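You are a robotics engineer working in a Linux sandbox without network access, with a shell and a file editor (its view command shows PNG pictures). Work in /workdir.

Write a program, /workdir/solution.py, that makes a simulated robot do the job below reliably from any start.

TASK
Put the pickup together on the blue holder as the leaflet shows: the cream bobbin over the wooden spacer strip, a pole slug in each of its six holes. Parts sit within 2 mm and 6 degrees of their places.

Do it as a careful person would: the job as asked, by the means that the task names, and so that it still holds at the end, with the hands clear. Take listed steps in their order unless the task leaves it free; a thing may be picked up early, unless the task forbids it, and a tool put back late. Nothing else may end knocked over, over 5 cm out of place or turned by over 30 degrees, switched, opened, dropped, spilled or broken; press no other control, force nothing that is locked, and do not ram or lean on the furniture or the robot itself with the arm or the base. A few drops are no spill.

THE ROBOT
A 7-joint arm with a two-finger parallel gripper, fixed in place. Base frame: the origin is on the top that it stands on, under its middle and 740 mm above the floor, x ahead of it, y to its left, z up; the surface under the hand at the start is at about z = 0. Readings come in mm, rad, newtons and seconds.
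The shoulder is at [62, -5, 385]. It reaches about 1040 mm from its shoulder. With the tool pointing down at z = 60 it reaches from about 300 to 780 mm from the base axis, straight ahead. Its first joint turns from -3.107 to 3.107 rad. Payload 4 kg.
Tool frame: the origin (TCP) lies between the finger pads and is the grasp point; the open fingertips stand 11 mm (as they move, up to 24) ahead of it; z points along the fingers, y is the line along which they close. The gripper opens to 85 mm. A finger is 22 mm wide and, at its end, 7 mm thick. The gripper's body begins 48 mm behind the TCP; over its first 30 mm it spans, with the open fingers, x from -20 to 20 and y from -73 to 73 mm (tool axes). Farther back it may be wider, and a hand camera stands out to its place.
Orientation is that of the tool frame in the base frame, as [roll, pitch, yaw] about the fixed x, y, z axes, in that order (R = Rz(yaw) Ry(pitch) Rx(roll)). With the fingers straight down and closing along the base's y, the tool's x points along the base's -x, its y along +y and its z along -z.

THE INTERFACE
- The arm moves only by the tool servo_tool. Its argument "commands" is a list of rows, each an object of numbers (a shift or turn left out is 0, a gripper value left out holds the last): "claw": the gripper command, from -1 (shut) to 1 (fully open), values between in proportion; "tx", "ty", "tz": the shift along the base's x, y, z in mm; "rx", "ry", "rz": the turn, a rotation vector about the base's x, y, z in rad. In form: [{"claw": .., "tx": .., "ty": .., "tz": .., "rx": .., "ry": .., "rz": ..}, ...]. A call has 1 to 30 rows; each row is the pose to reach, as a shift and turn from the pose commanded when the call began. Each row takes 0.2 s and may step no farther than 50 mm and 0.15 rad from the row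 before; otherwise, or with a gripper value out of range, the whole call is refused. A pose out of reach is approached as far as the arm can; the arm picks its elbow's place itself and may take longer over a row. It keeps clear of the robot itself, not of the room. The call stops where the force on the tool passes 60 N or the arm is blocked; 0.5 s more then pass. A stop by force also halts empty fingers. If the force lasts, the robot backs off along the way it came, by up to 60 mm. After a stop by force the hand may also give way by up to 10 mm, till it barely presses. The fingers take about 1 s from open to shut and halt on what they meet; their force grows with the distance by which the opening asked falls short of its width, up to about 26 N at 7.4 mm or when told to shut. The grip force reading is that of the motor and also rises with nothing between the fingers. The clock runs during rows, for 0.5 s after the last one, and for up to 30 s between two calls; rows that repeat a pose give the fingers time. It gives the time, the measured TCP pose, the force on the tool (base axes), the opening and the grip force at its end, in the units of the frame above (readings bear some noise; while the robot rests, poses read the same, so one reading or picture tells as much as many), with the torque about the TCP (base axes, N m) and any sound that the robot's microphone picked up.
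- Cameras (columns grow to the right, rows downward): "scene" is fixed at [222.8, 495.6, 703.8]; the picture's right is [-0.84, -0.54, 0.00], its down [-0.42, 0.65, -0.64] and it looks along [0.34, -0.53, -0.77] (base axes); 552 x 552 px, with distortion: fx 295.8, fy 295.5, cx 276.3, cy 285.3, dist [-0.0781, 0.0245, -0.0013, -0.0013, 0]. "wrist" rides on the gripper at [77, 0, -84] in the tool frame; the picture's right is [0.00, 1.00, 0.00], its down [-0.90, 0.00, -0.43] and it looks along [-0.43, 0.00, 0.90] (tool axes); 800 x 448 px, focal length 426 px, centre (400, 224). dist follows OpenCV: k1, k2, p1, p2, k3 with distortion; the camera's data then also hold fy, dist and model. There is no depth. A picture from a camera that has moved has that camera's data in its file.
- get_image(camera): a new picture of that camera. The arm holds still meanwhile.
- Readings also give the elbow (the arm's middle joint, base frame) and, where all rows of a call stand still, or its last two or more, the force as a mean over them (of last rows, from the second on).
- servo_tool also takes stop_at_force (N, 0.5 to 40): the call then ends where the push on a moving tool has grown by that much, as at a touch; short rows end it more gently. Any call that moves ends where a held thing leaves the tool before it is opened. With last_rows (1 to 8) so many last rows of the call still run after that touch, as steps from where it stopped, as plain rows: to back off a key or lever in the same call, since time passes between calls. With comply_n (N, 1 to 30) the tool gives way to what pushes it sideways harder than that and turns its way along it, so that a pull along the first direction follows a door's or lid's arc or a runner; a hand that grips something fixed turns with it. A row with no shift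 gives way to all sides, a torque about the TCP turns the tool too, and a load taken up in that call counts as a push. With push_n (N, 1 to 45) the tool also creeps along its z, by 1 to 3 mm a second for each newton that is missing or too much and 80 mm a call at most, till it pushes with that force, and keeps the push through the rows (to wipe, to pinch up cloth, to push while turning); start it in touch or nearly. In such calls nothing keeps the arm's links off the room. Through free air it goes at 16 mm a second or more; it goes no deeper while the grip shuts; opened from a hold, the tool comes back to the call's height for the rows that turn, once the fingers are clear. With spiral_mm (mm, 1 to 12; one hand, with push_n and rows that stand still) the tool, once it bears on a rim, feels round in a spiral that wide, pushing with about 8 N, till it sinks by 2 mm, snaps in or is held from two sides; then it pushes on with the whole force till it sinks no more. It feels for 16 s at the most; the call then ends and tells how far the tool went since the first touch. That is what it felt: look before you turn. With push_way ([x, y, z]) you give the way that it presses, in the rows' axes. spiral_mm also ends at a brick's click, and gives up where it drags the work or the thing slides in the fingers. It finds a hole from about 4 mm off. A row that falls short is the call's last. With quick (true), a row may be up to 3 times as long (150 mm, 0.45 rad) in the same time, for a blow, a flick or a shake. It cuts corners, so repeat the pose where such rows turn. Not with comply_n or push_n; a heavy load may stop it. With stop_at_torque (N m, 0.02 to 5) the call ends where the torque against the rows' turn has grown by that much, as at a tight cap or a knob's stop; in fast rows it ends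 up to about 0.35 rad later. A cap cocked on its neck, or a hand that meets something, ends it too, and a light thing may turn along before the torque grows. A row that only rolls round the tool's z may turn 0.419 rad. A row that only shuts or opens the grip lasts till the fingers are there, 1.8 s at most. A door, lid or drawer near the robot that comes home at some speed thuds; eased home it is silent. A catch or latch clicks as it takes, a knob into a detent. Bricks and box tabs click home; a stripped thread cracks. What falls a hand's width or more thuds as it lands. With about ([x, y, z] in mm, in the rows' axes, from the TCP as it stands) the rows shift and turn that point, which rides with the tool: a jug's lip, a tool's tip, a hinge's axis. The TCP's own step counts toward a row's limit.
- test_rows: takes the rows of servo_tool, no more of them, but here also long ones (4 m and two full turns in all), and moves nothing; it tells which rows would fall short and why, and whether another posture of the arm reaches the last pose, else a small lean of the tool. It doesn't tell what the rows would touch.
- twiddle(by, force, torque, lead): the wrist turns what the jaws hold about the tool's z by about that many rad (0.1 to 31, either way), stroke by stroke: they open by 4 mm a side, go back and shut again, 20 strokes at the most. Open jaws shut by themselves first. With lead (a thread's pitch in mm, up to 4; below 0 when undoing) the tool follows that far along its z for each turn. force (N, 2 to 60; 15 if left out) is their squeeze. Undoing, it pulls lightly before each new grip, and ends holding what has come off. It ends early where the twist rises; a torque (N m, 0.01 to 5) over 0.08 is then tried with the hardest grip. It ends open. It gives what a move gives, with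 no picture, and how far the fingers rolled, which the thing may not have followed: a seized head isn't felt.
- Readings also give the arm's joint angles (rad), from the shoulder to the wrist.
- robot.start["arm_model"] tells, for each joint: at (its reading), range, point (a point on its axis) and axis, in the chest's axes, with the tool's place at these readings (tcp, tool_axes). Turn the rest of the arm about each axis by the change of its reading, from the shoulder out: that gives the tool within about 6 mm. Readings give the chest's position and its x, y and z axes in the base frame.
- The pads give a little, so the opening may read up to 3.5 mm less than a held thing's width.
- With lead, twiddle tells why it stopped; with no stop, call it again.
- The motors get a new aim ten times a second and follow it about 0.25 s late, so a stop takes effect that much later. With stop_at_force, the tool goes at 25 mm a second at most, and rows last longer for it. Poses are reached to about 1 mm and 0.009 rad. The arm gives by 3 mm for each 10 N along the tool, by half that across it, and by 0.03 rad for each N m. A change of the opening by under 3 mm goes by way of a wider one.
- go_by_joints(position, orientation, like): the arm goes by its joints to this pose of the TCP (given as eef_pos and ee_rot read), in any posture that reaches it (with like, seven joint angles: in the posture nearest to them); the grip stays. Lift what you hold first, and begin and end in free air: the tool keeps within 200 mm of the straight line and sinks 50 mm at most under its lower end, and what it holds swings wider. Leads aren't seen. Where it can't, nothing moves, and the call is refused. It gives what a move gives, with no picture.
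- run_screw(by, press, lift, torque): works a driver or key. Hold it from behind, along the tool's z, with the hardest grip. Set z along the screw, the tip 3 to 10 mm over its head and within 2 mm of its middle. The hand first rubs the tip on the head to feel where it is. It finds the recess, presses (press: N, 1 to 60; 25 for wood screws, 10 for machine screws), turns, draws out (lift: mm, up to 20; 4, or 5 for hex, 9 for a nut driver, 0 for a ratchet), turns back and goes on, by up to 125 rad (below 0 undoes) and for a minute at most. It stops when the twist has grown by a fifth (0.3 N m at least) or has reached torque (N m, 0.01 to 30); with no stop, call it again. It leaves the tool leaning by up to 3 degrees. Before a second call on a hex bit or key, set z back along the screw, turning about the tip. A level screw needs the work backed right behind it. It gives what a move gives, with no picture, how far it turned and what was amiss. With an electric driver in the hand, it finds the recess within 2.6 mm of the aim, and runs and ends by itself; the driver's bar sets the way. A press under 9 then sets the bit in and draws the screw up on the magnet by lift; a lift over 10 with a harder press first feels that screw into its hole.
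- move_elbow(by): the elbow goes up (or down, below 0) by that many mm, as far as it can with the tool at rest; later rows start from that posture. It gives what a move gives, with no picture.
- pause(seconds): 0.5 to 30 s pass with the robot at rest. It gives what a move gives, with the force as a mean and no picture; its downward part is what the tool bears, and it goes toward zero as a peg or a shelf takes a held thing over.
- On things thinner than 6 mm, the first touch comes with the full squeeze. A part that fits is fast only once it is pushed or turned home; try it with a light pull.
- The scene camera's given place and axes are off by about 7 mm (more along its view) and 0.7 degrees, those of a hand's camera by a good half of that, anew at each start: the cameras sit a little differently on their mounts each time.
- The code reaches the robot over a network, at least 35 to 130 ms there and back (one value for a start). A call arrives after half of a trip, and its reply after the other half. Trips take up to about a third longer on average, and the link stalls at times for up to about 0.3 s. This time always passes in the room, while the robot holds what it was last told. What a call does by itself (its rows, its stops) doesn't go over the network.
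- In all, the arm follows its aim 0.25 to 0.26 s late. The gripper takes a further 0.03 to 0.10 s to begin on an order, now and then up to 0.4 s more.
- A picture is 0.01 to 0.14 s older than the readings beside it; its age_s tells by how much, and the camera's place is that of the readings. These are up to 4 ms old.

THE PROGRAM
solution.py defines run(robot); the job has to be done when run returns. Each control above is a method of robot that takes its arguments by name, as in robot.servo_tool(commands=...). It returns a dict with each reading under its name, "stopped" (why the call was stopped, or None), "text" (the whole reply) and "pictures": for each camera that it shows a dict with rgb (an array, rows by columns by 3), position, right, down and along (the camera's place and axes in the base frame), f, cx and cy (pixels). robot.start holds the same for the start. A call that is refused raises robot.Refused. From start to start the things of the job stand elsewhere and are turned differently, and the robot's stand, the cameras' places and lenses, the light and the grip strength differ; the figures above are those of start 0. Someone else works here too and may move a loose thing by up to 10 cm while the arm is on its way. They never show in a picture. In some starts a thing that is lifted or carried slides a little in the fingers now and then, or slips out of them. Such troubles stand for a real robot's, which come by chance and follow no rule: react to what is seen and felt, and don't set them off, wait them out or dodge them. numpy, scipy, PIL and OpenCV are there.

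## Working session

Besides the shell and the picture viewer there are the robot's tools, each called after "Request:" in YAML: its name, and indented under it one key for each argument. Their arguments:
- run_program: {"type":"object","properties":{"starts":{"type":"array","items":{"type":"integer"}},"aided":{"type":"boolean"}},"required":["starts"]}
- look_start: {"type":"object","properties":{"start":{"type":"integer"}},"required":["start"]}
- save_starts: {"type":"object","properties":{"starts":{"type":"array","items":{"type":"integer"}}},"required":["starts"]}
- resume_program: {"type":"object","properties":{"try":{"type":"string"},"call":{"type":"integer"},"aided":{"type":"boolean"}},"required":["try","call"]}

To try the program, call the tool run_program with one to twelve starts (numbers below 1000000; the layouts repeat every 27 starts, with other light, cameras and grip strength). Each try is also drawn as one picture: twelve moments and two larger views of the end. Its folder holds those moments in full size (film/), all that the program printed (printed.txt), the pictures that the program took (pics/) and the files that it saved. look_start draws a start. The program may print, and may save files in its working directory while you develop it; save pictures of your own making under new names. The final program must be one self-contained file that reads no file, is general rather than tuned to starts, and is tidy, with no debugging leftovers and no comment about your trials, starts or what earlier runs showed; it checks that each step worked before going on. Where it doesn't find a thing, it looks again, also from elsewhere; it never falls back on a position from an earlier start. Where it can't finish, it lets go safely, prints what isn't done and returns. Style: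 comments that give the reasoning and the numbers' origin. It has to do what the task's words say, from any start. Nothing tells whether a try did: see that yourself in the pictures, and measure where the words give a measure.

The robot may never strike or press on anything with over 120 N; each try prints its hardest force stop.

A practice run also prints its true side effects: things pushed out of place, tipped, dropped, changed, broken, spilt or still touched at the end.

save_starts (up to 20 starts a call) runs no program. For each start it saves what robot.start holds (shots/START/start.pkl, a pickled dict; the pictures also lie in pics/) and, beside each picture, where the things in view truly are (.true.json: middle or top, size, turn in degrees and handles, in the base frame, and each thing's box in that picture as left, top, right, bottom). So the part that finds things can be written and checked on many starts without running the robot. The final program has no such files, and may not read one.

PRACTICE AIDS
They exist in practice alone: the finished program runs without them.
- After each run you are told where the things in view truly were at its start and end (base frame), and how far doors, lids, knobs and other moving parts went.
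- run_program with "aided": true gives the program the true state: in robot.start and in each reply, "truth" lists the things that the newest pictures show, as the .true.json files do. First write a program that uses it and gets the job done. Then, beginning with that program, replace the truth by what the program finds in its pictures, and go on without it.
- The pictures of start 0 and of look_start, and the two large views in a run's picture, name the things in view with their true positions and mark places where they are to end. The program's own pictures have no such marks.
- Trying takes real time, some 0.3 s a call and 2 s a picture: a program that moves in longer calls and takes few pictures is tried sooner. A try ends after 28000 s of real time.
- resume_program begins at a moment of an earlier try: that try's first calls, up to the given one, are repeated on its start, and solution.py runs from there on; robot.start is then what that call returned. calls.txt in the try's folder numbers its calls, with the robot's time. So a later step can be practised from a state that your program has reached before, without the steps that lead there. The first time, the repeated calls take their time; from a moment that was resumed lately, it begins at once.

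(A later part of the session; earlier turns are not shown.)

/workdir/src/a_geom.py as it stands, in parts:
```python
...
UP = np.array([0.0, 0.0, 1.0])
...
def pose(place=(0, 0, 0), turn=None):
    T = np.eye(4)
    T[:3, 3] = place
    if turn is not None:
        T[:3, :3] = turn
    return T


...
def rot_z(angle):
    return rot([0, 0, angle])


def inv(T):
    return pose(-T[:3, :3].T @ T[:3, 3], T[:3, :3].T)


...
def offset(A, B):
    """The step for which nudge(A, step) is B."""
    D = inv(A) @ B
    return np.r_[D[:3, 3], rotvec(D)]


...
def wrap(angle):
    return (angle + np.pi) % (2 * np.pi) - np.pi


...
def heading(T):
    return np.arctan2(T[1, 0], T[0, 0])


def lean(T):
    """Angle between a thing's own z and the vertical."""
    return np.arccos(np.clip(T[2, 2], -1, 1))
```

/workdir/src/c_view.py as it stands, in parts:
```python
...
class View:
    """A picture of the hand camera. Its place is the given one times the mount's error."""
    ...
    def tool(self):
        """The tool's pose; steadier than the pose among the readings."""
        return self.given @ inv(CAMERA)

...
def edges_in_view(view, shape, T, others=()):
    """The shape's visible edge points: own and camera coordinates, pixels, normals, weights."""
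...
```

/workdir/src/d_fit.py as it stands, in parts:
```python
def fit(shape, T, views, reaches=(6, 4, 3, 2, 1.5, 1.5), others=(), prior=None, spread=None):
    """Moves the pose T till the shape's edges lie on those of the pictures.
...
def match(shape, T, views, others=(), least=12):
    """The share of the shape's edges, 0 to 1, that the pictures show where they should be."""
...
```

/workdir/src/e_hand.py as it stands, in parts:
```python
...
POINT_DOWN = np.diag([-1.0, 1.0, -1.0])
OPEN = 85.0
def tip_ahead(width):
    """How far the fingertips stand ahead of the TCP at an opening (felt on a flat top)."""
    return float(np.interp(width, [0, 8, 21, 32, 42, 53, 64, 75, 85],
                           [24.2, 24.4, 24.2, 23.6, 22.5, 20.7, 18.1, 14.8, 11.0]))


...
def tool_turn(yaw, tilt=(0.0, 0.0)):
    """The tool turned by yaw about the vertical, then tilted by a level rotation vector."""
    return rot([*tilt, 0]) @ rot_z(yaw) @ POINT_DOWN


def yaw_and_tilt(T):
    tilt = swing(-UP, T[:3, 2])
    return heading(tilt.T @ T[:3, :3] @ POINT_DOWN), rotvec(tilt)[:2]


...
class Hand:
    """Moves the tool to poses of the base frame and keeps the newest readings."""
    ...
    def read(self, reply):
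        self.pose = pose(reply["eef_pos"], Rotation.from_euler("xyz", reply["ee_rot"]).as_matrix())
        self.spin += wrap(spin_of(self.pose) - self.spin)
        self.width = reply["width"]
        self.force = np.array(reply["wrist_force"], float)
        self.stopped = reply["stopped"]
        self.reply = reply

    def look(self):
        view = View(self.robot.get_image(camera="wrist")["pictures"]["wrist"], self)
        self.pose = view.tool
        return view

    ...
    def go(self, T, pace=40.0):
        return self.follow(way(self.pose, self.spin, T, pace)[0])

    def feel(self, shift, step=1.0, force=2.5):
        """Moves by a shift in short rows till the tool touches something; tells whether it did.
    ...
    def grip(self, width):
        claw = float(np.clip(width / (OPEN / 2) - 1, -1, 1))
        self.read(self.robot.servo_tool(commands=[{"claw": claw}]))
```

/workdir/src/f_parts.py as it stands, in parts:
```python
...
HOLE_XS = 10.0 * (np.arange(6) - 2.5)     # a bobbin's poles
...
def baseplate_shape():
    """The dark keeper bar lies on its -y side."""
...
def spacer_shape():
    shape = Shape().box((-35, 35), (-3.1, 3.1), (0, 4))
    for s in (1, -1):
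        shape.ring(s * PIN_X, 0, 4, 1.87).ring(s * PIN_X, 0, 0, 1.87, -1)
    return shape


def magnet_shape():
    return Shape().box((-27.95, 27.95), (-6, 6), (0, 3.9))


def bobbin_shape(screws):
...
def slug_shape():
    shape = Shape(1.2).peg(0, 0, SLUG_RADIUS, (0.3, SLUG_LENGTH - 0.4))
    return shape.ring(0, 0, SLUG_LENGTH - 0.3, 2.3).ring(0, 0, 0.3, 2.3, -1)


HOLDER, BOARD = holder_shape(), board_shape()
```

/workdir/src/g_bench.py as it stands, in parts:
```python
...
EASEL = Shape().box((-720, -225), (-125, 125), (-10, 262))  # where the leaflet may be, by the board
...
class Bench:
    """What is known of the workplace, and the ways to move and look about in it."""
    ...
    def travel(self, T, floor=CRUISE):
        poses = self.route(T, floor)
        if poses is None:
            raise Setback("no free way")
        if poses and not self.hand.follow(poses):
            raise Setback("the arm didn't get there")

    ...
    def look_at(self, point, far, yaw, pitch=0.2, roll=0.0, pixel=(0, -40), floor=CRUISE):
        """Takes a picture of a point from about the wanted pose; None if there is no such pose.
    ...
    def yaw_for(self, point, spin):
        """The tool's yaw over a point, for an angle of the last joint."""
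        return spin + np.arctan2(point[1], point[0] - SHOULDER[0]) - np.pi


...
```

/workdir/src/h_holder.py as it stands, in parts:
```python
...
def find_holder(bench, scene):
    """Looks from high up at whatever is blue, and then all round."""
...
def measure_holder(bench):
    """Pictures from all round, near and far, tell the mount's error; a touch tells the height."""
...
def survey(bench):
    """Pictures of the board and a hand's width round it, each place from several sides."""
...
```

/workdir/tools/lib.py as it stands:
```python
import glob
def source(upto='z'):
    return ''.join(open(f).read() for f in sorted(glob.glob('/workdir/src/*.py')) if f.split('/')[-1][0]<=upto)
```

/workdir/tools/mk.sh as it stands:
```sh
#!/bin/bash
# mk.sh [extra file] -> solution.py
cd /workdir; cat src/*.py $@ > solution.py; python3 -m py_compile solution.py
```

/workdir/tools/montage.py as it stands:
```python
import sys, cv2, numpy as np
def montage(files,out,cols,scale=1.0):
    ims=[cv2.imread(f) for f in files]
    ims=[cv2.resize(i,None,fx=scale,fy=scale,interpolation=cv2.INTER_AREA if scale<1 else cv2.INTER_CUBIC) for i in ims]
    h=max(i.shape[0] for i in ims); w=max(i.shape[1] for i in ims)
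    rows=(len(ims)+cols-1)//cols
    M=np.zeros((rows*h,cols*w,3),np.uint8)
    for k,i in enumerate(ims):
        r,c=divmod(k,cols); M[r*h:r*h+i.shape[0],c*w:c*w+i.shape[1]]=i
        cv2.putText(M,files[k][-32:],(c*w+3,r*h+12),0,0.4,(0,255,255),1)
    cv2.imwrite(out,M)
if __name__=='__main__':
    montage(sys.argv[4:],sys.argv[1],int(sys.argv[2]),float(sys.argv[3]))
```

```bash
cd /workdir; cat > tools/ds.py <<'E'
import sys,pickle,time,glob,os
sys.path.insert(0,'/workdir/tools')
from lib import source
exec(source())
np.set_printoptions(precision=2,suppress=True,linewidth=200)
class FakeHand:
    def __init__(s): s.mount_error=np.eye(4); s.width=85; s.spin=0; s.pose=pose([450,200,200],POINT_DOWN)
def load(path,name='log.pkl'):
    d=pickle.load(open(path+'/'+name,'rb')); h=FakeHand(); V=[]; h.mount_error=d['mount']
    for l in d['log']:
        h.width=l['width']; G=l['given']
        pic=dict(rgb=cv2.imdecode(l['jpg'],1),right=G[:3,0],down=G[:3,1],along=G[:3,2],position=G[:3,3],f=l['f'],cx=l['centre'][0]+.5,cy=l['centre'][1]+.5)
        v=View(pic,h); v.tag=l.get('tag'); V.append(v)
    h.width=85
    return d,h,V
def draw(view,things,box=None,scale=3,others=()):
    im=cv2.resize(view.rgb[...,::-1],None,fx=scale,fy=scale,interpolation=cv2.INTER_CUBIC)
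    for k,(shape,T) in enumerate(things):
        _,_,px,_,_=edges_in_view(view,shape,T,others)
        for p in px: cv2.circle(im,tuple(np.round(((p+.5)*scale-.5)*16).astype(int).tolist()),16,[(0,0,255),(0,255,0),(255,0,255),(255,255,0)][k%4],-1,cv2.LINE_AA,4)
    if box is not None:
        c,(w,h)=box; x,y=int((c[0]-w/2)*scale),int((c[1]-h/2)*scale); im=cv2.copyMakeBorder(im,900*scale,900*scale,900*scale,900*scale,cv2.BORDER_CONSTANT)
        x=int(np.clip(x,-900*scale,1200*scale)); y=int(np.clip(y,-900*scale,900*scale))
        im=im[y+900*scale:y+900*scale+h*scale,x+900*scale:x+900*scale+w*scale].copy()
    return im
def tile(ims,cols,out='pics/m.png'):
    h=max(i.shape[0] for i in ims); w=max(i.shape[1] for i in ims); rows=-(-len(ims)//cols)
    M=np.zeros((rows*h,cols*w,3),np.uint8)
    for k,i in enumerate(ims):
        r,c=divmod(k,cols); M[r*h:r*h+i.shape[0],c*w:c*w+i.shape[1]]=i
    cv2.imwrite(out,M)
def label(im,t):
    cv2.putText(im,str(t),(3,14),0,.5,(0,0,0),3); cv2.putText(im,str(t),(3,14),0,.5,(0,255,255),1); return im
E
cat > tools/spy.py <<'E'

import pickle, time, traceback
np.set_printoptions(precision=2,suppress=True,linewidth=200)
class Spy:
    def __init__(s,robot): s.r=robot; s.truth={}; s.last={}; s.start=robot.start; s.Refused=robot.Refused; s.note(robot.start); s.calls=0
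    def note(s,g):
        for t in g.get('truth',[]) or []:
            s.truth[(t['name'],tuple(t['centre']))]=t; s.last[t['name']]=t
        if 'truth' in g: s.now=g['truth']
        return g
    def __getattr__(s,k):
        f=getattr(s.r,k)
        def call(**a):
            s.calls+=1
            return s.note(f(**a))
        return call
ALL=[]
_look=Hand.look
def _logged(self):
    v=_look(self); v.tag=getattr(self.robot,'calls',0); ALL.append(v); return v
Hand.look=_logged
def dump(bench,spy,name='log.pkl',**more):
    log=[dict(jpg=cv2.imencode('.png',v.rgb)[1],given=v.given,f=v.f,centre=v.centre,width=v.width,tag=v.tag) for v in ALL]
    pickle.dump(dict(log=log,truth=list(spy.truth.values()),holder=bench.holder,mount=bench.hand.mount_error,**more),open(name,'wb'))
E
cat > tools/phys1.py <<'E'

SH={'pickup baseplate':(baseplate_shape(),22,38,4.0),'spacer strip':(spacer_shape(),4,6.2,1.0),'bar magnet':(magnet_shape(),4,12,1.5),'black bobbin':(bobbin_shape(True),12,18.4,5),'cream bobbin':(bobbin_shape(False),12,18.4,8),'pole slug':(slug_shape(),14,4.8,8.5)}
def f6(o): return f'{o[:3].round(2)} {np.degrees(o[3:]).round(1)}'
def run(robot):
    robot=Spy(robot); bench=Bench(robot); hand=bench.hand; t0=time.time()
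    try:
        bench.holder=find_holder(bench,robot.start['pictures']['scene'])
        bench.tall.append((EASEL,bench.holder))
        measure_holder(bench); survey(bench)
        things=list(robot.truth.values()); placed={}; others=[(HOLDER,bench.holder)]
        def close_views(p,yaw):
            return [v for v in (bench.look_at(p,190,yaw,pitch,roll) for pitch,roll in ((0.3,0.35),(0.3,-0.35),(0,0))) if v]
        def job(name,seat,entry,stop,k=0,s=0):
            shape,hgt,wid,low=SH[name]; t=[t for t in things if t['name']==name][k]
            P=pose(np.array(t['centre'])-[0,0,hgt/2],rot_z(np.radians(t['yaw'])))
            az=lambda y,p: abs(wrap(y-bench.yaw_for(p,0)))
            if name=='pole slug':
                P[:3,:3]=seat[:3,:3]
            opts=[(az(heading(P)+a,P[:3,3])**2+az(heading(seat)+a+b,seat[:3,3])**2,a,b) for a in (0,np.pi) for b in ((0,) if 'base' in name else (0,np.pi))]
            _,a,b=min(opts); seat=seat@pose(turn=rot_z(b))
            V=close_views(P[:3,3],heading(P)+a)
            P=fit(shape,P,V,(4,3,2,2,1.5,1.5),spread=[2,2,2,.05,.05,.05]); print('==',name,'call',robot.calls,P[:3,3],'lean',np.degrees(lean(P)).round(1),'match',round(match(shape,P,V),2))
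            G=pose([s,0,low+tip_ahead(wid)],tool_turn(a))
            P[:3,:3]=rot_z(heading(P))
            T=P@G; hand.grip(wid+9)
            bench.travel(pose(T[:3,3]+(hgt-low+6)*UP,T[:3,:3]))
            v=hand.look(); P2=fit(shape,P,[v],(2,1.5,1.5),spread=[.5,.5,.1,.005,.005,.01]); print(' hover shift',f6(offset(P,P2)),round(match(shape,P2,[v]),2),'tool err',f6(offset(T,hand.pose)))
            d=T[:3,3]-hand.pose[:3,3]
            hand.feel(d*[1,1,0]-3*UP,1.5); touched=hand.feel((d[2]+3)*UP,1.5)
            v=hand.look(); print(' down: touched',touched,f6(offset(T,hand.pose)))
            hand.grip(0); v=hand.look(); held=inv(hand.pose)@P
            print(' grip',hand.width,hand.reply['gripper_force'],hand.force,'tool',f6(offset(T,hand.pose)))
            def measure(held,tag):
                v=hand.look(); Q=fit(shape,v.tool@held,[v],(4,3,2,1.5,1.5),spread=[1,1,.3,.03,.03,.03]); new=inv(v.tool)@Q
                print(' ',tag,'call',robot.calls,f6(offset(held,new)),round(match(shape,Q,[v]),2),hand.width); return new,v
            hand.go(pose(hand.pose[:3,3]+25*UP,hand.pose[:3,:3]),15)
            held,_=measure(held,'lifted')
            T=seat@inv(held); bench.travel(pose(T[:3,3]+(entry+4)*UP,T[:3,:3]),70)
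            held,v=measure(held,'hover')
            Z=others[-1] if name!='pole slug' else placed['cream bobbin']
            Z=placed.get('pickup baseplate',Z) if name!='pole slug' else Z
            Z2=fit(Z[0],Z[1],[v],(2,1.5,1.5),others=[(shape,v.tool@held)]+[o for o in others if o is not Z],spread=[.5,.5,.05,.001,.001,.005]); print('  target shift',f6(offset(Z[1],Z2)))
            T=seat@inv(held); d=T[:3,3]-hand.pose[:3,3]; print('  tool err',f6(offset(T,hand.pose)))
            hand.feel(d*[1,1,0]-2*UP,1); v=hand.look(); print('  part err',f6(offset(seat,hand.pose@held)))
            touched=hand.feel((T[2,3]+stop-hand.pose[2,3])*UP,1,3); held,v=measure(held,'down')
            print('  touched',touched,hand.force,'part err',f6(offset(seat,hand.pose@held)))
            hand.grip(wid+4); hand.look(); hand.go(pose(hand.pose[:3,3]+30*UP,hand.pose[:3,:3]),15); hand.grip(OPEN)
            V=close_views(seat[:3,3],yaw_and_tilt(hand.pose)[0])
            Q=fit(shape,seat,V,(4,3,2,1.5,1.5),others=others); print('  end',f6(offset(seat,Q)),round(match(shape,Q,V,others),2),[(t['centre'],t['yaw'],t['tilt']) for t in robot.now if t['name']==name and np.linalg.norm(t['centre']-seat[:3,3])<50])
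            Q=Q@pose(turn=rot_z(b)); placed[name]=(shape,Q); others.append(placed[name]); return Q
        B=job('pickup baseplate',bench.holder@pose([0,0,16]),6,-1)
        B=pose([*B[:2,3],bench.holder[2,3]+16],rot_z(heading(B)))
        job('spacer strip',B@pose([0,9.6,10]),12,-1)
        job('bar magnet',B@pose([0,0,10]),4,-1,s=-10)
        job('black bobbin',B@pose([0,-9.6,14]),8,-1)
        C=job('cream bobbin',B@pose([0,9.6,14]),8,-1)
        C=pose([*C[:2,3],B[2,3]+14],rot_z(heading(C)))
        for k in range(3): job('pole slug',C@pose([HOLE_XS[k],0,0]),12,-1,k)
    except Exception: traceback.print_exc()
    finally: dump(bench,robot)
E
tools/mk.sh tools/spy.py tools/phys1.py; python3 - <<'E'
import pickle
d=pickle.load(open('/workdir/runs/012_start3/log.pkl','rb'))
for t in d['truth']:
    if any(k in t['name'] for k in ('slug','bobbin','magnet','baseplate')): print(t['name'],t['centre'],t['yaw'],t['tilt'])
E
```

```text
pickup baseplate [636.0, 444.0, 20.0] -76.0 0
bar magnet [618.0, 240.0, 2.0] 9.0 0
black bobbin [342.0, 318.0, 15.0] 35.0 0
cream bobbin [601.0, 283.0, 6.0] -175.0 0
pole slug [500.0, 300.0, 7.0] 141.0 0
pole slug [581.0, 339.0, 16.0] 30.0 0
pole slug [523.0, 521.0, 7.0] 180.0 0
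pole slug [455.0, 508.0, 7.0] 6.0 0
pole slug [378.0, 387.0, 16.0] 140.0 0
pole slug [281.0, 434.0, 7.0] -78.0 0
```

Request:
run_program:
  starts: [3]
  aided: true

```text
start 3: the program ran to its end; ended at 82 s after 74 calls; force stops 0; side effects: none; picture: runs/014_start3/film.png
truly, at the start (base frame, mm): pickup baseplate middle [636.0, 444.0, 20.0], turned -76.0 degrees; bar magnet middle [618.0, 240.0, 2.0], turned 9.0 degrees; spacer strip middle [660.0, 331.0, 19.0], turned -180.0 degrees; black bobbin middle [342.0, 318.0, 15.0], turned 35.0 degrees; cream bobbin middle [601.0, 283.0, 6.0], turned -175.0 degrees; pole slug middle [500.0, 300.0, 7.0], turned 141.0 degrees; pole slug middle [581.0, 339.0, 16.0], turned 30.0 degrees; thumbwheel middle [560.0, 20.0, 25.0], turned 180.0 degrees; switch tip middle [560.0, -20.0, 23.0], turned 180.0 degrees; thumbwheel middle [560.0, 60.0, 25.0], turned 180.0 degrees; thumbwheel block middle [560.0, 20.0, 15.0], turned 180.0 degrees; pick tin middle [455.0, 96.0, 9.0], turned 178.0 degrees; dome knob middle [633.0, -26.0, 9.0], turned -180.0 degrees; dome knob middle [633.0, 32.0, 9.0], turned -180.0 degrees; string box middle [455.0, 172.0, 9.0], turned -177.0 degrees; dome knob middle [633.0, 90.0, 9.0], turned -180.0 degrees
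truly, at the end (base frame, mm): pickup baseplate middle [618.0, 441.0, 22.0], turned -85.0 degrees; bar magnet middle [618.0, 240.0, 2.0], turned 9.0 degrees; spacer strip middle [660.0, 331.0, 19.0], turned -180.0 degrees; black bobbin middle [342.0, 318.0, 15.0], turned 35.0 degrees; cream bobbin middle [601.0, 283.0, 6.0], turned -175.0 degrees; pole slug middle [523.0, 521.0, 7.0], turned 180.0 degrees; pickup holder middle [520.0, 395.0, 20.0], turned -180.0 degrees; pickup parts board middle [520.0, 395.0, 9.0], turned -180.0 degrees; saddle bridge middle [633.0, 190.0, 7.0], turned -177.0 degrees; knob box middle [455.0, 250.0, 11.0], turned 176.0 degrees; tailpiece middle [570.0, 190.0, 7.0], turned 177.0 degrees; string box middle [455.0, 172.0, 9.0], turned -177.0 degrees; dome knob middle [633.0, 90.0, 9.0], turned -180.0 degrees; leaflet middle [1000.0, 387.0, 133.0], turned -178.0 degrees; pick tin middle [455.0, 96.0, 9.0], turned 178.0 degrees; green mailer left inner wall middle [346.0, 175.0, 2.0], turned to -0.0 degrees (shut 90.0, open 0.0)
truly, parts that move: green mailer left inner wall turns from 90 (shut) to 0 (open) degrees: -0 at the start, -0 to -0 on the way, -0 at the end; green mailer left front ear turns from 90 (shut) to 0 (open) degrees: -0 at the start, -0 to -0 on the way, -0 at the end; green mailer left wall top turns from 90 (shut) to 0 (open) degrees: -0 at the start, -0 to -0 on the way, -0 at the end; green mailer left outer wall turns from 90 (shut) to 0 (open) degrees: -0 at the start, -0 to -0 on the way, -0 at the end; green mailer front wall turns from 90 (shut) to 0 (open) degrees: 0 at the start, 0 to 0 on the way, 0 at the end; green mailer left back ear turns from 90 (shut) to 0 (open) degrees: 0 at the start, 0 to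 0 on the way, 0 at the end; green mailer back wall turns from 90 (shut) to 0 (open) degrees: -0 at the start, -0 to -0 on the way, -0 at the end; green mailer right front ear turns from 90 (shut) to 0 (open) degrees: -0 at the start, -0 to -0 on the way, -0 at the end
touch 8.505872196299922 [ 0.1 -0.8  0.5] clock: 24.7
eef_pos: [521.1, 395.6, 48.9]
ee_rot: [3.14, 0.0, -1.573]
wrist_force: [0.1, -0.8, 0.5]
ft_torque: [0.03, -0.02, 0.01]
width: 0.0
gripper_force: 32.7
joint angles: [0.792, 1.112, 0.176, 1.211, -0.215, 0.838, -2.142]
elbow: [331.5, 265.6, 570.6]
joints allow a turn about the tool's z of: [1.396, -5.934]
chest position: [0.0, -0.1, 384.9]
chest axes: [[1.0, 0.0, 0.0], [0.0, 1.0, 0.0], [0.0, 0.0, 1.0]]
stopped in row 11: the force on the tool changed by as much as was asked; the commanded pose now lies on the row's line, as far along as the tool got
== pickup baseplate call 63 [635.95 444.01   8.94] lean 0.2 match 0.63
 hover shift [ 0.03 -0.11 -0.03] [ 0.  -0.1 -0.1] 0.6 tool err [ -1.01  -0.45 -25.64] [ 0.3 -0.1  0.1]
 down: touched False [ 0.92 -0.09 -0.11] [ 0.3 -0.1  0. ]
 grip 38.3 39.9 [-0.6  0.3 -0.3] tool [ 0.78  0.1  -0.4 ] [ 0.2 -0.1  0. ]
  lifted call 73 [-0.06  0.14 -0.29] [ 0.6 -0.3  0. ] 0.6 38.3
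Traceback (most recent call last):
  File "solution.py", line 913, in run
    B=job('pickup baseplate',bench.holder@pose([0,0,16]),6,-1)
  File "solution.py", line 900, in job
    T=seat@inv(held); bench.travel(pose(T[:3,3]+(entry+4)*UP,T[:3,:3]),70)
                      ~~~~~~~~~~~~^^^^^^^^^^^^^^^^^^^^^^^^^^^^^^^^^^^^^^^^
  File "solution.py", line 681, in travel
    raise Setback("the arm didn't get there")
<run_path>.Setback: the arm didn't get there
```

```bash
cd /workdir; sed -i "/print('touch'/d" src/h_holder.py; tail -14 runs/014_start3/calls.txt | cut -c1-420
```

```text
61 68.3 s get_image
62 70.1 s servo_tool
63 70.2 s get_image
64 71.8 s servo_tool
65 73.3 s servo_tool
66 73.4 s get_image
67 74.5 s servo_tool
68 78.1 s servo_tool
69 78.2 s get_image
70 79.5 s servo_tool
71 79.6 s get_image
72 80.6 s servo_tool
73 80.8 s get_image
74 82.3 s servo_tool
```

View /workdir/runs/014_start3/film.png

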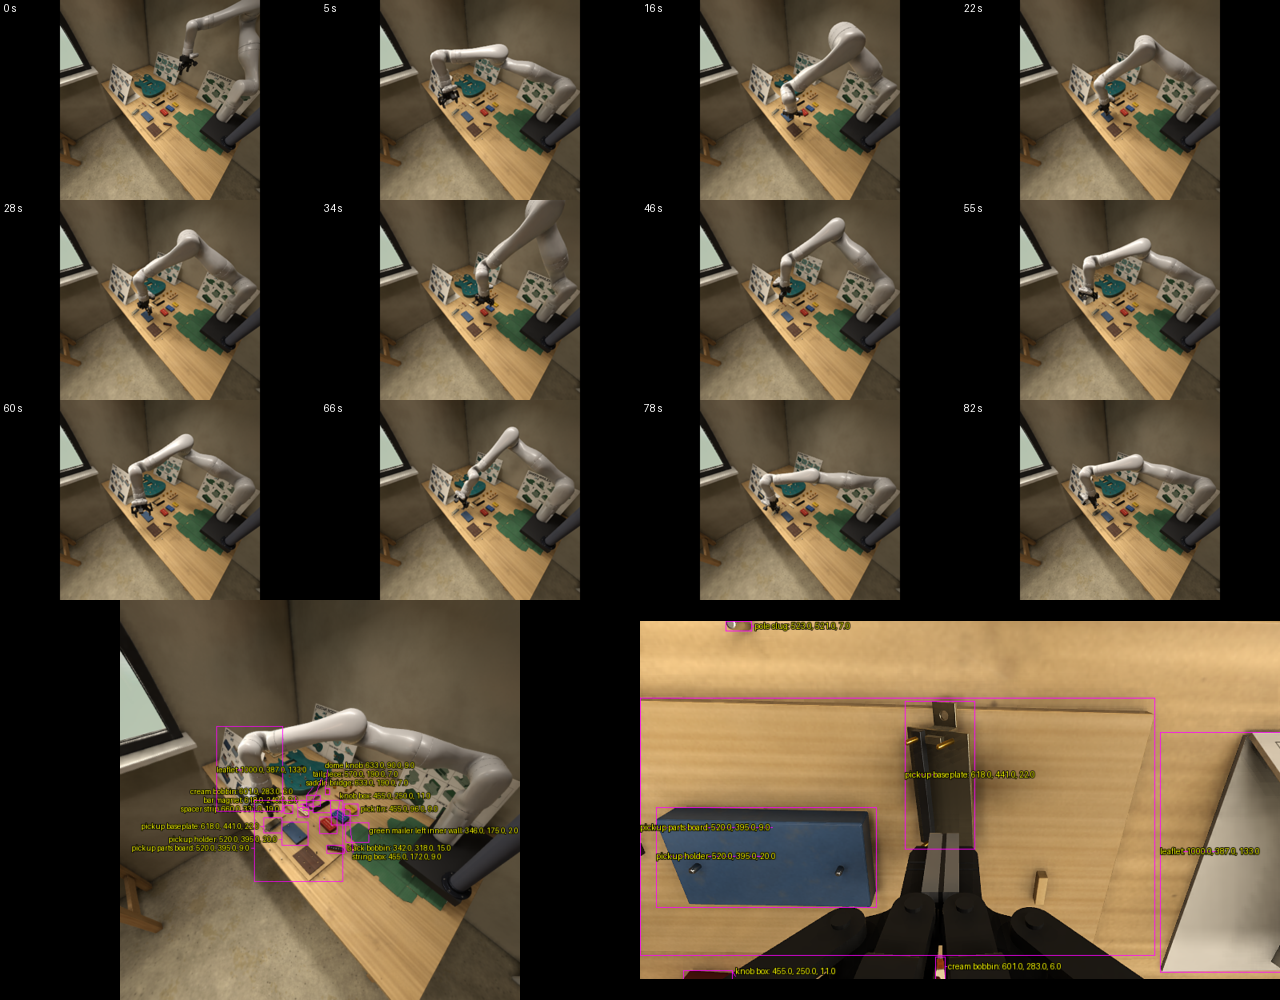

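```bash
cd /workdir; python3 tools/montage.py pics/m.png 2 1.0 runs/014_start3/pics/0{66,69,71,73}_wrist.png; cat runs/014_start3/pics/073_wrist.true.json | cut -c1-700
```

```text
[ WARN:0@0.009] global loadsave.cpp:275 findDecoder imread_('runs/014_start3/pics/066_wrist.png'): can't open/read file: check file path/integrity
[ WARN:0@0.009] global loadsave.cpp:275 findDecoder imread_('runs/014_start3/pics/069_wrist.png'): can't open/read file: check file path/integrity
[ WARN:0@0.009] global loadsave.cpp:275 findDecoder imread_('runs/014_start3/pics/071_wrist.png'): can't open/read file: check file path/integrity
[ WARN:0@0.009] global loadsave.cpp:275 findDecoder imread_('runs/014_start3/pics/073_wrist.png'): can't open/read file: check file path/integrity
Traceback (most recent call last):
  File "/workdir/tools/montage.py", line 13, in <module>
    montage(sys.argv[4:],sys.argv[1],int(sys.argv[2]),float(sys.argv[3]))
    ~~~~~~~^^^^^^^^^^^^^^^^^^^^^^^^^^^^^^^^^^^^^^^^^^^^^^^^^^^^^^^^^^^^^^
  File "/workdir/tools/montage.py", line 4, in montage
    ims=[cv2.resize(i,None,fx=scale,fy=scale,interpolation=cv2.INTER_AREA if scale<1 else cv2.INTER_CUBIC) for i in ims]
         ~~~~~~~~~~^^^^^^^^^^^^^^^^^^^^^^^^^^^^^^^^^^^^^^^^^^^^^^^^^^^^^^^^^^^^^^^^^^^^^^^^^^^^^^^^^^^^^^^
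cv2.error: OpenCV(4.12.0) /io/opencv/modules/imgproc/src/resize.cpp:4208: error: (-215:Assertion failed) !ssize.empty() in function 'resize'

cat: runs/014_start3/pics/073_wrist.true.json: No such file or directory
```

View /workdir/pics/m.png

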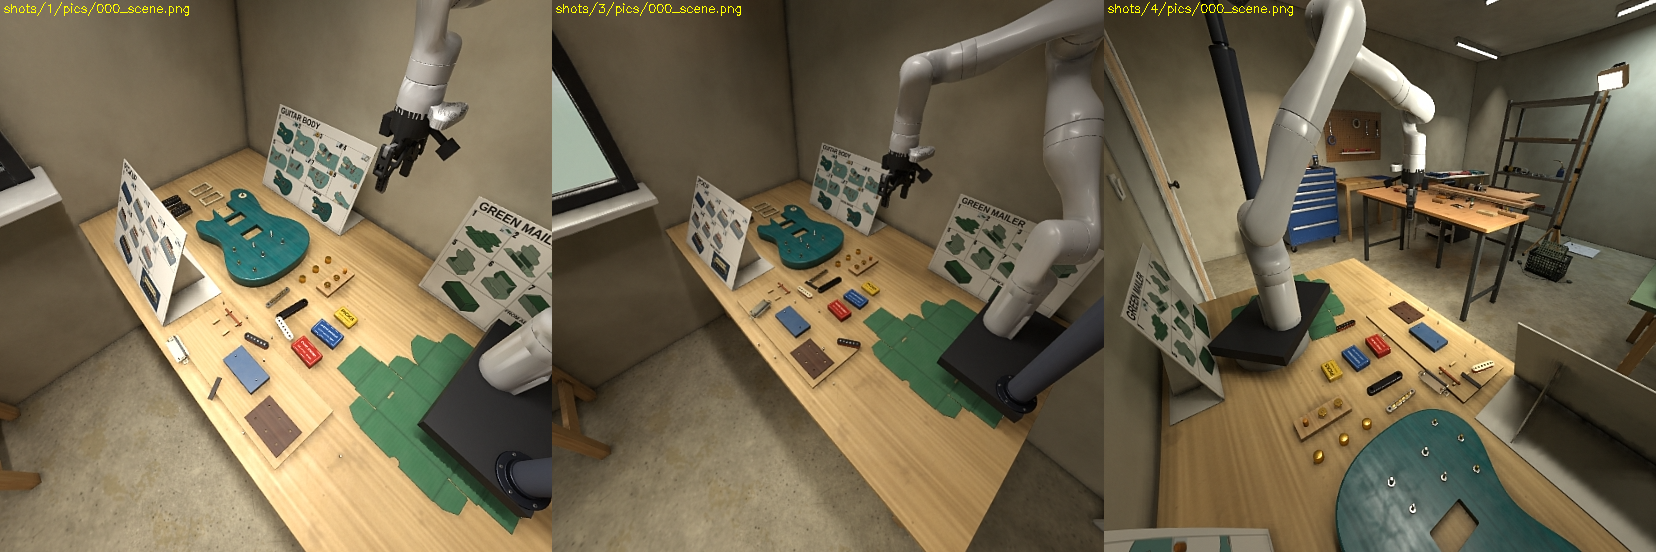

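```bash
cd /workdir; ls runs/014_start3/pics | tail -4; cat > /tmp/t.py <<'E'
exec(open('/workdir/tools/ds.py').read())
d,h,V=load('runs/014_start3')
tile([label(v.rgb[:,150:650,::-1].copy(),v.tag) for v in V[-6:]],3)
E
python3 /tmp/t.py
```

```text
084_wrist.json
084_wrist.png
086_wrist.json
086_wrist.png
```

View /workdir/pics/m.png

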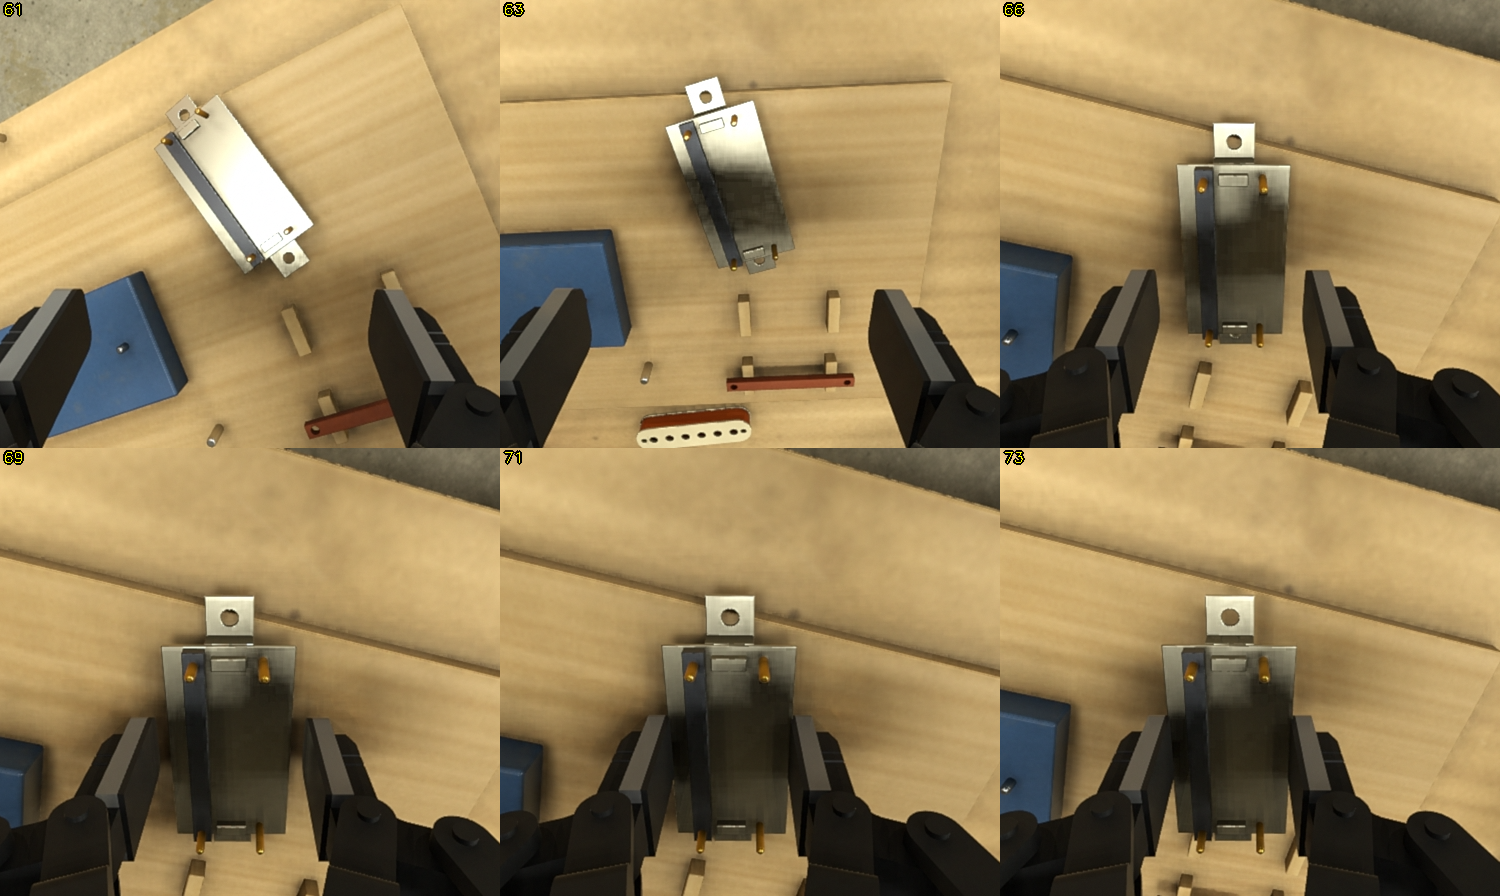

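```bash
cd /workdir; cat > /tmp/p.py <<'E'

def run(robot):
    print(robot.start.keys())
    r=robot.pause(seconds=3); print(r['text'])
    robot=Spy(robot); robot.start=r
    bench=Bench(robot); hand=bench.hand
    for d in ([0,0,10],[0,0,10],[-10,0,0],[-10,0,0],[10,0,0],[10,0,0],[-30,0,0],[30,0,0],[-30,0,0],[30,0,0]):
        hand.go(pose(hand.pose[:3,3]+d,hand.pose[:3,:3]),15); hand.look(); print(d,hand.width,hand.reply['gripper_force'],hand.stopped,[(t['centre'],t['yaw'],t['tilt']) for t in robot.now if 'basep' in t['name']])
        if hand.stopped: print(hand.reply['text']); break
    dump(bench,robot)
E
tools/mk.sh tools/spy.py /tmp/p.py
```

```text
(no output)
```

Request:
resume_program:
  try: "014_start3"
  call: 73
  aided: true

```text
start 3: the program ran to its end; ended at 99 s after 21 calls; force stops 0; side effects: pu plate is still touched; picture: runs/015_start3/film.png
truly, at the start (base frame, mm): pickup baseplate middle [636.0, 444.0, 20.0], turned -76.0 degrees; bar magnet middle [618.0, 240.0, 2.0], turned 9.0 degrees; spacer strip middle [660.0, 331.0, 19.0], turned -180.0 degrees; black bobbin middle [342.0, 318.0, 15.0], turned 35.0 degrees; cream bobbin middle [601.0, 283.0, 6.0], turned -175.0 degrees; pole slug middle [500.0, 300.0, 7.0], turned 141.0 degrees; pole slug middle [581.0, 339.0, 16.0], turned 30.0 degrees; thumbwheel middle [560.0, 20.0, 25.0], turned 180.0 degrees; switch tip middle [560.0, -20.0, 23.0], turned 180.0 degrees; thumbwheel middle [560.0, 60.0, 25.0], turned 180.0 degrees; thumbwheel block middle [560.0, 20.0, 15.0], turned 180.0 degrees; pick tin middle [455.0, 96.0, 9.0], turned 178.0 degrees; dome knob middle [633.0, -26.0, 9.0], turned -180.0 degrees; dome knob middle [633.0, 32.0, 9.0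], turned -180.0 degrees; string box middle [455.0, 172.0, 9.0], turned -177.0 degrees; dome knob middle [633.0, 90.0, 9.0], turned -180.0 degrees
truly, at the end (base frame, mm): pickup baseplate middle [634.0, 443.0, 59.0], turned -77.0 degrees; bar magnet middle [618.0, 240.0, 2.0], turned 9.0 degrees; spacer strip middle [660.0, 331.0, 19.0], turned -180.0 degrees; black bobbin middle [342.0, 318.0, 15.0], turned 35.0 degrees; cream bobbin middle [601.0, 283.0, 6.0], turned -175.0 degrees; pole slug middle [500.0, 300.0, 7.0], turned 141.0 degrees; pickup holder middle [520.0, 395.0, 20.0], turned 180.0 degrees; pickup parts board middle [520.0, 395.0, 9.0], turned -180.0 degrees; saddle bridge middle [633.0, 190.0, 7.0], turned -177.0 degrees; tailpiece middle [570.0, 190.0, 7.0], turned 177.0 degrees; knob box middle [455.0, 250.0, 11.0], turned 176.0 degrees; string box middle [455.0, 172.0, 9.0], turned -177.0 degrees; dome knob middle [633.0, 90.0, 9.0], turned -180.0 degrees; leaflet middle [1000.0, 387.0, 133.0], turned -178.0 degrees; pick tin middle [455.0, 96.0, 9.0], turned 178.0 degrees; green mailer left inner wall middle [346.0, 175.0, 2.0], turned to -0.0 degrees (shut 90.0, open 0.0)
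truly, parts that move: green mailer left inner wall turns from 90 (shut) to 0 (open) degrees: -0 at the start, -0 to -0 on the way, -0 at the end; green mailer left front ear turns from 90 (shut) to 0 (open) degrees: -0 at the start, -0 to -0 on the way, -0 at the end; green mailer left wall top turns from 90 (shut) to 0 (open) degrees: -0 at the start, -0 to -0 on the way, -0 at the end; green mailer left outer wall turns from 90 (shut) to 0 (open) degrees: -0 at the start, -0 to -0 on the way, -0 at the end; green mailer front wall turns from 90 (shut) to 0 (open) degrees: 0 at the start, 0 to 0 on the way, 0 at the end; green mailer left back ear turns from 90 (shut) to 0 (open) degrees: 0 at the start, 0 to 0 on the way, 0 at the end; green mailer back wall turns from 90 (shut) to 0 (open) degrees: -0 at the start, -0 to -0 on the way, -0 at the end; green mailer right front ear turns from 90 (shut) to 0 (open) degrees: -0 at the start, -0 to -0 on the way, -0 at the end
dict_keys(['stopped', 'text', 'clock', 'eef_pos', 'ee_rot', 'wrist_force', 'ft_torque', 'width', 'gripper_force', 'joint angles', 'elbow', 'chest position', 'chest axes', 'taken', 'truth', 'pictures', 'arm_model'])
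clock: 87.4
eef_pos: [636.7, 443.6, 60.9]
ee_rot: [3.138, 0.007, 1.813]
wrist_force: [1.2, 0.6, -0.8]
mean force: [-0.05, -0.04, -0.48]
ft_torque: [0.01, 0.01, 0.02]
width: 38.3
gripper_force: 39.7
joint angles: [0.592, 1.503, -0.614, 0.281, 0.628, 1.41, 1.059]
elbow: [413.7, 226.6, 415.2]
chest position: [0.0, -0.1, 384.9]
chest axes: [[1.0, 0.0, 0.0], [0.0, 1.0, 0.0], [0.0, 0.0, 1.0]]
[0, 0, 10] 38.3 39.7 None [([636.0, 443.0, 53.0], -76.0, 0)]
[0, 0, 10] 38.3 40.0 None [([637.0, 444.0, 63.0], -76.0, 0)]
[-10, 0, 0] 32.2 39.9 None [([623.0, 443.0, 59.0], -76.0, 6)]
[-10, 0, 0] 32.2 39.5 None [([614.0, 444.0, 59.0], -76.0, 6)]
[10, 0, 0] 32.2 39.5 None [([624.0, 443.0, 59.0], -77.0, 6)]
[10, 0, 0] 32.2 39.5 None [([633.0, 444.0, 58.0], -76.0, 6)]
[-30, 0, 0] 32.2 39.1 None [([604.0, 443.0, 60.0], -77.0, 6)]
[30, 0, 0] 32.2 39.7 None [([634.0, 444.0, 60.0], -77.0, 6)]
[-30, 0, 0] 32.2 39.5 None [([603.0, 443.0, 59.0], -77.0, 6)]
[30, 0, 0] 32.2 39.6 None [([633.0, 443.0, 59.0], -77.0, 6)]
```

```bash
cd /workdir; sed -i "s/22,38,4.0)/22,38,1.5)/" tools/phys1.py; sed -i 's/raise Setback("the arm didn.t get there")/raise Setback(self.hand.stopped or "the arm fell short")/' src/g_bench.py; tools/mk.sh tools/spy.py tools/phys1.py
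```

```text
(no output)
```

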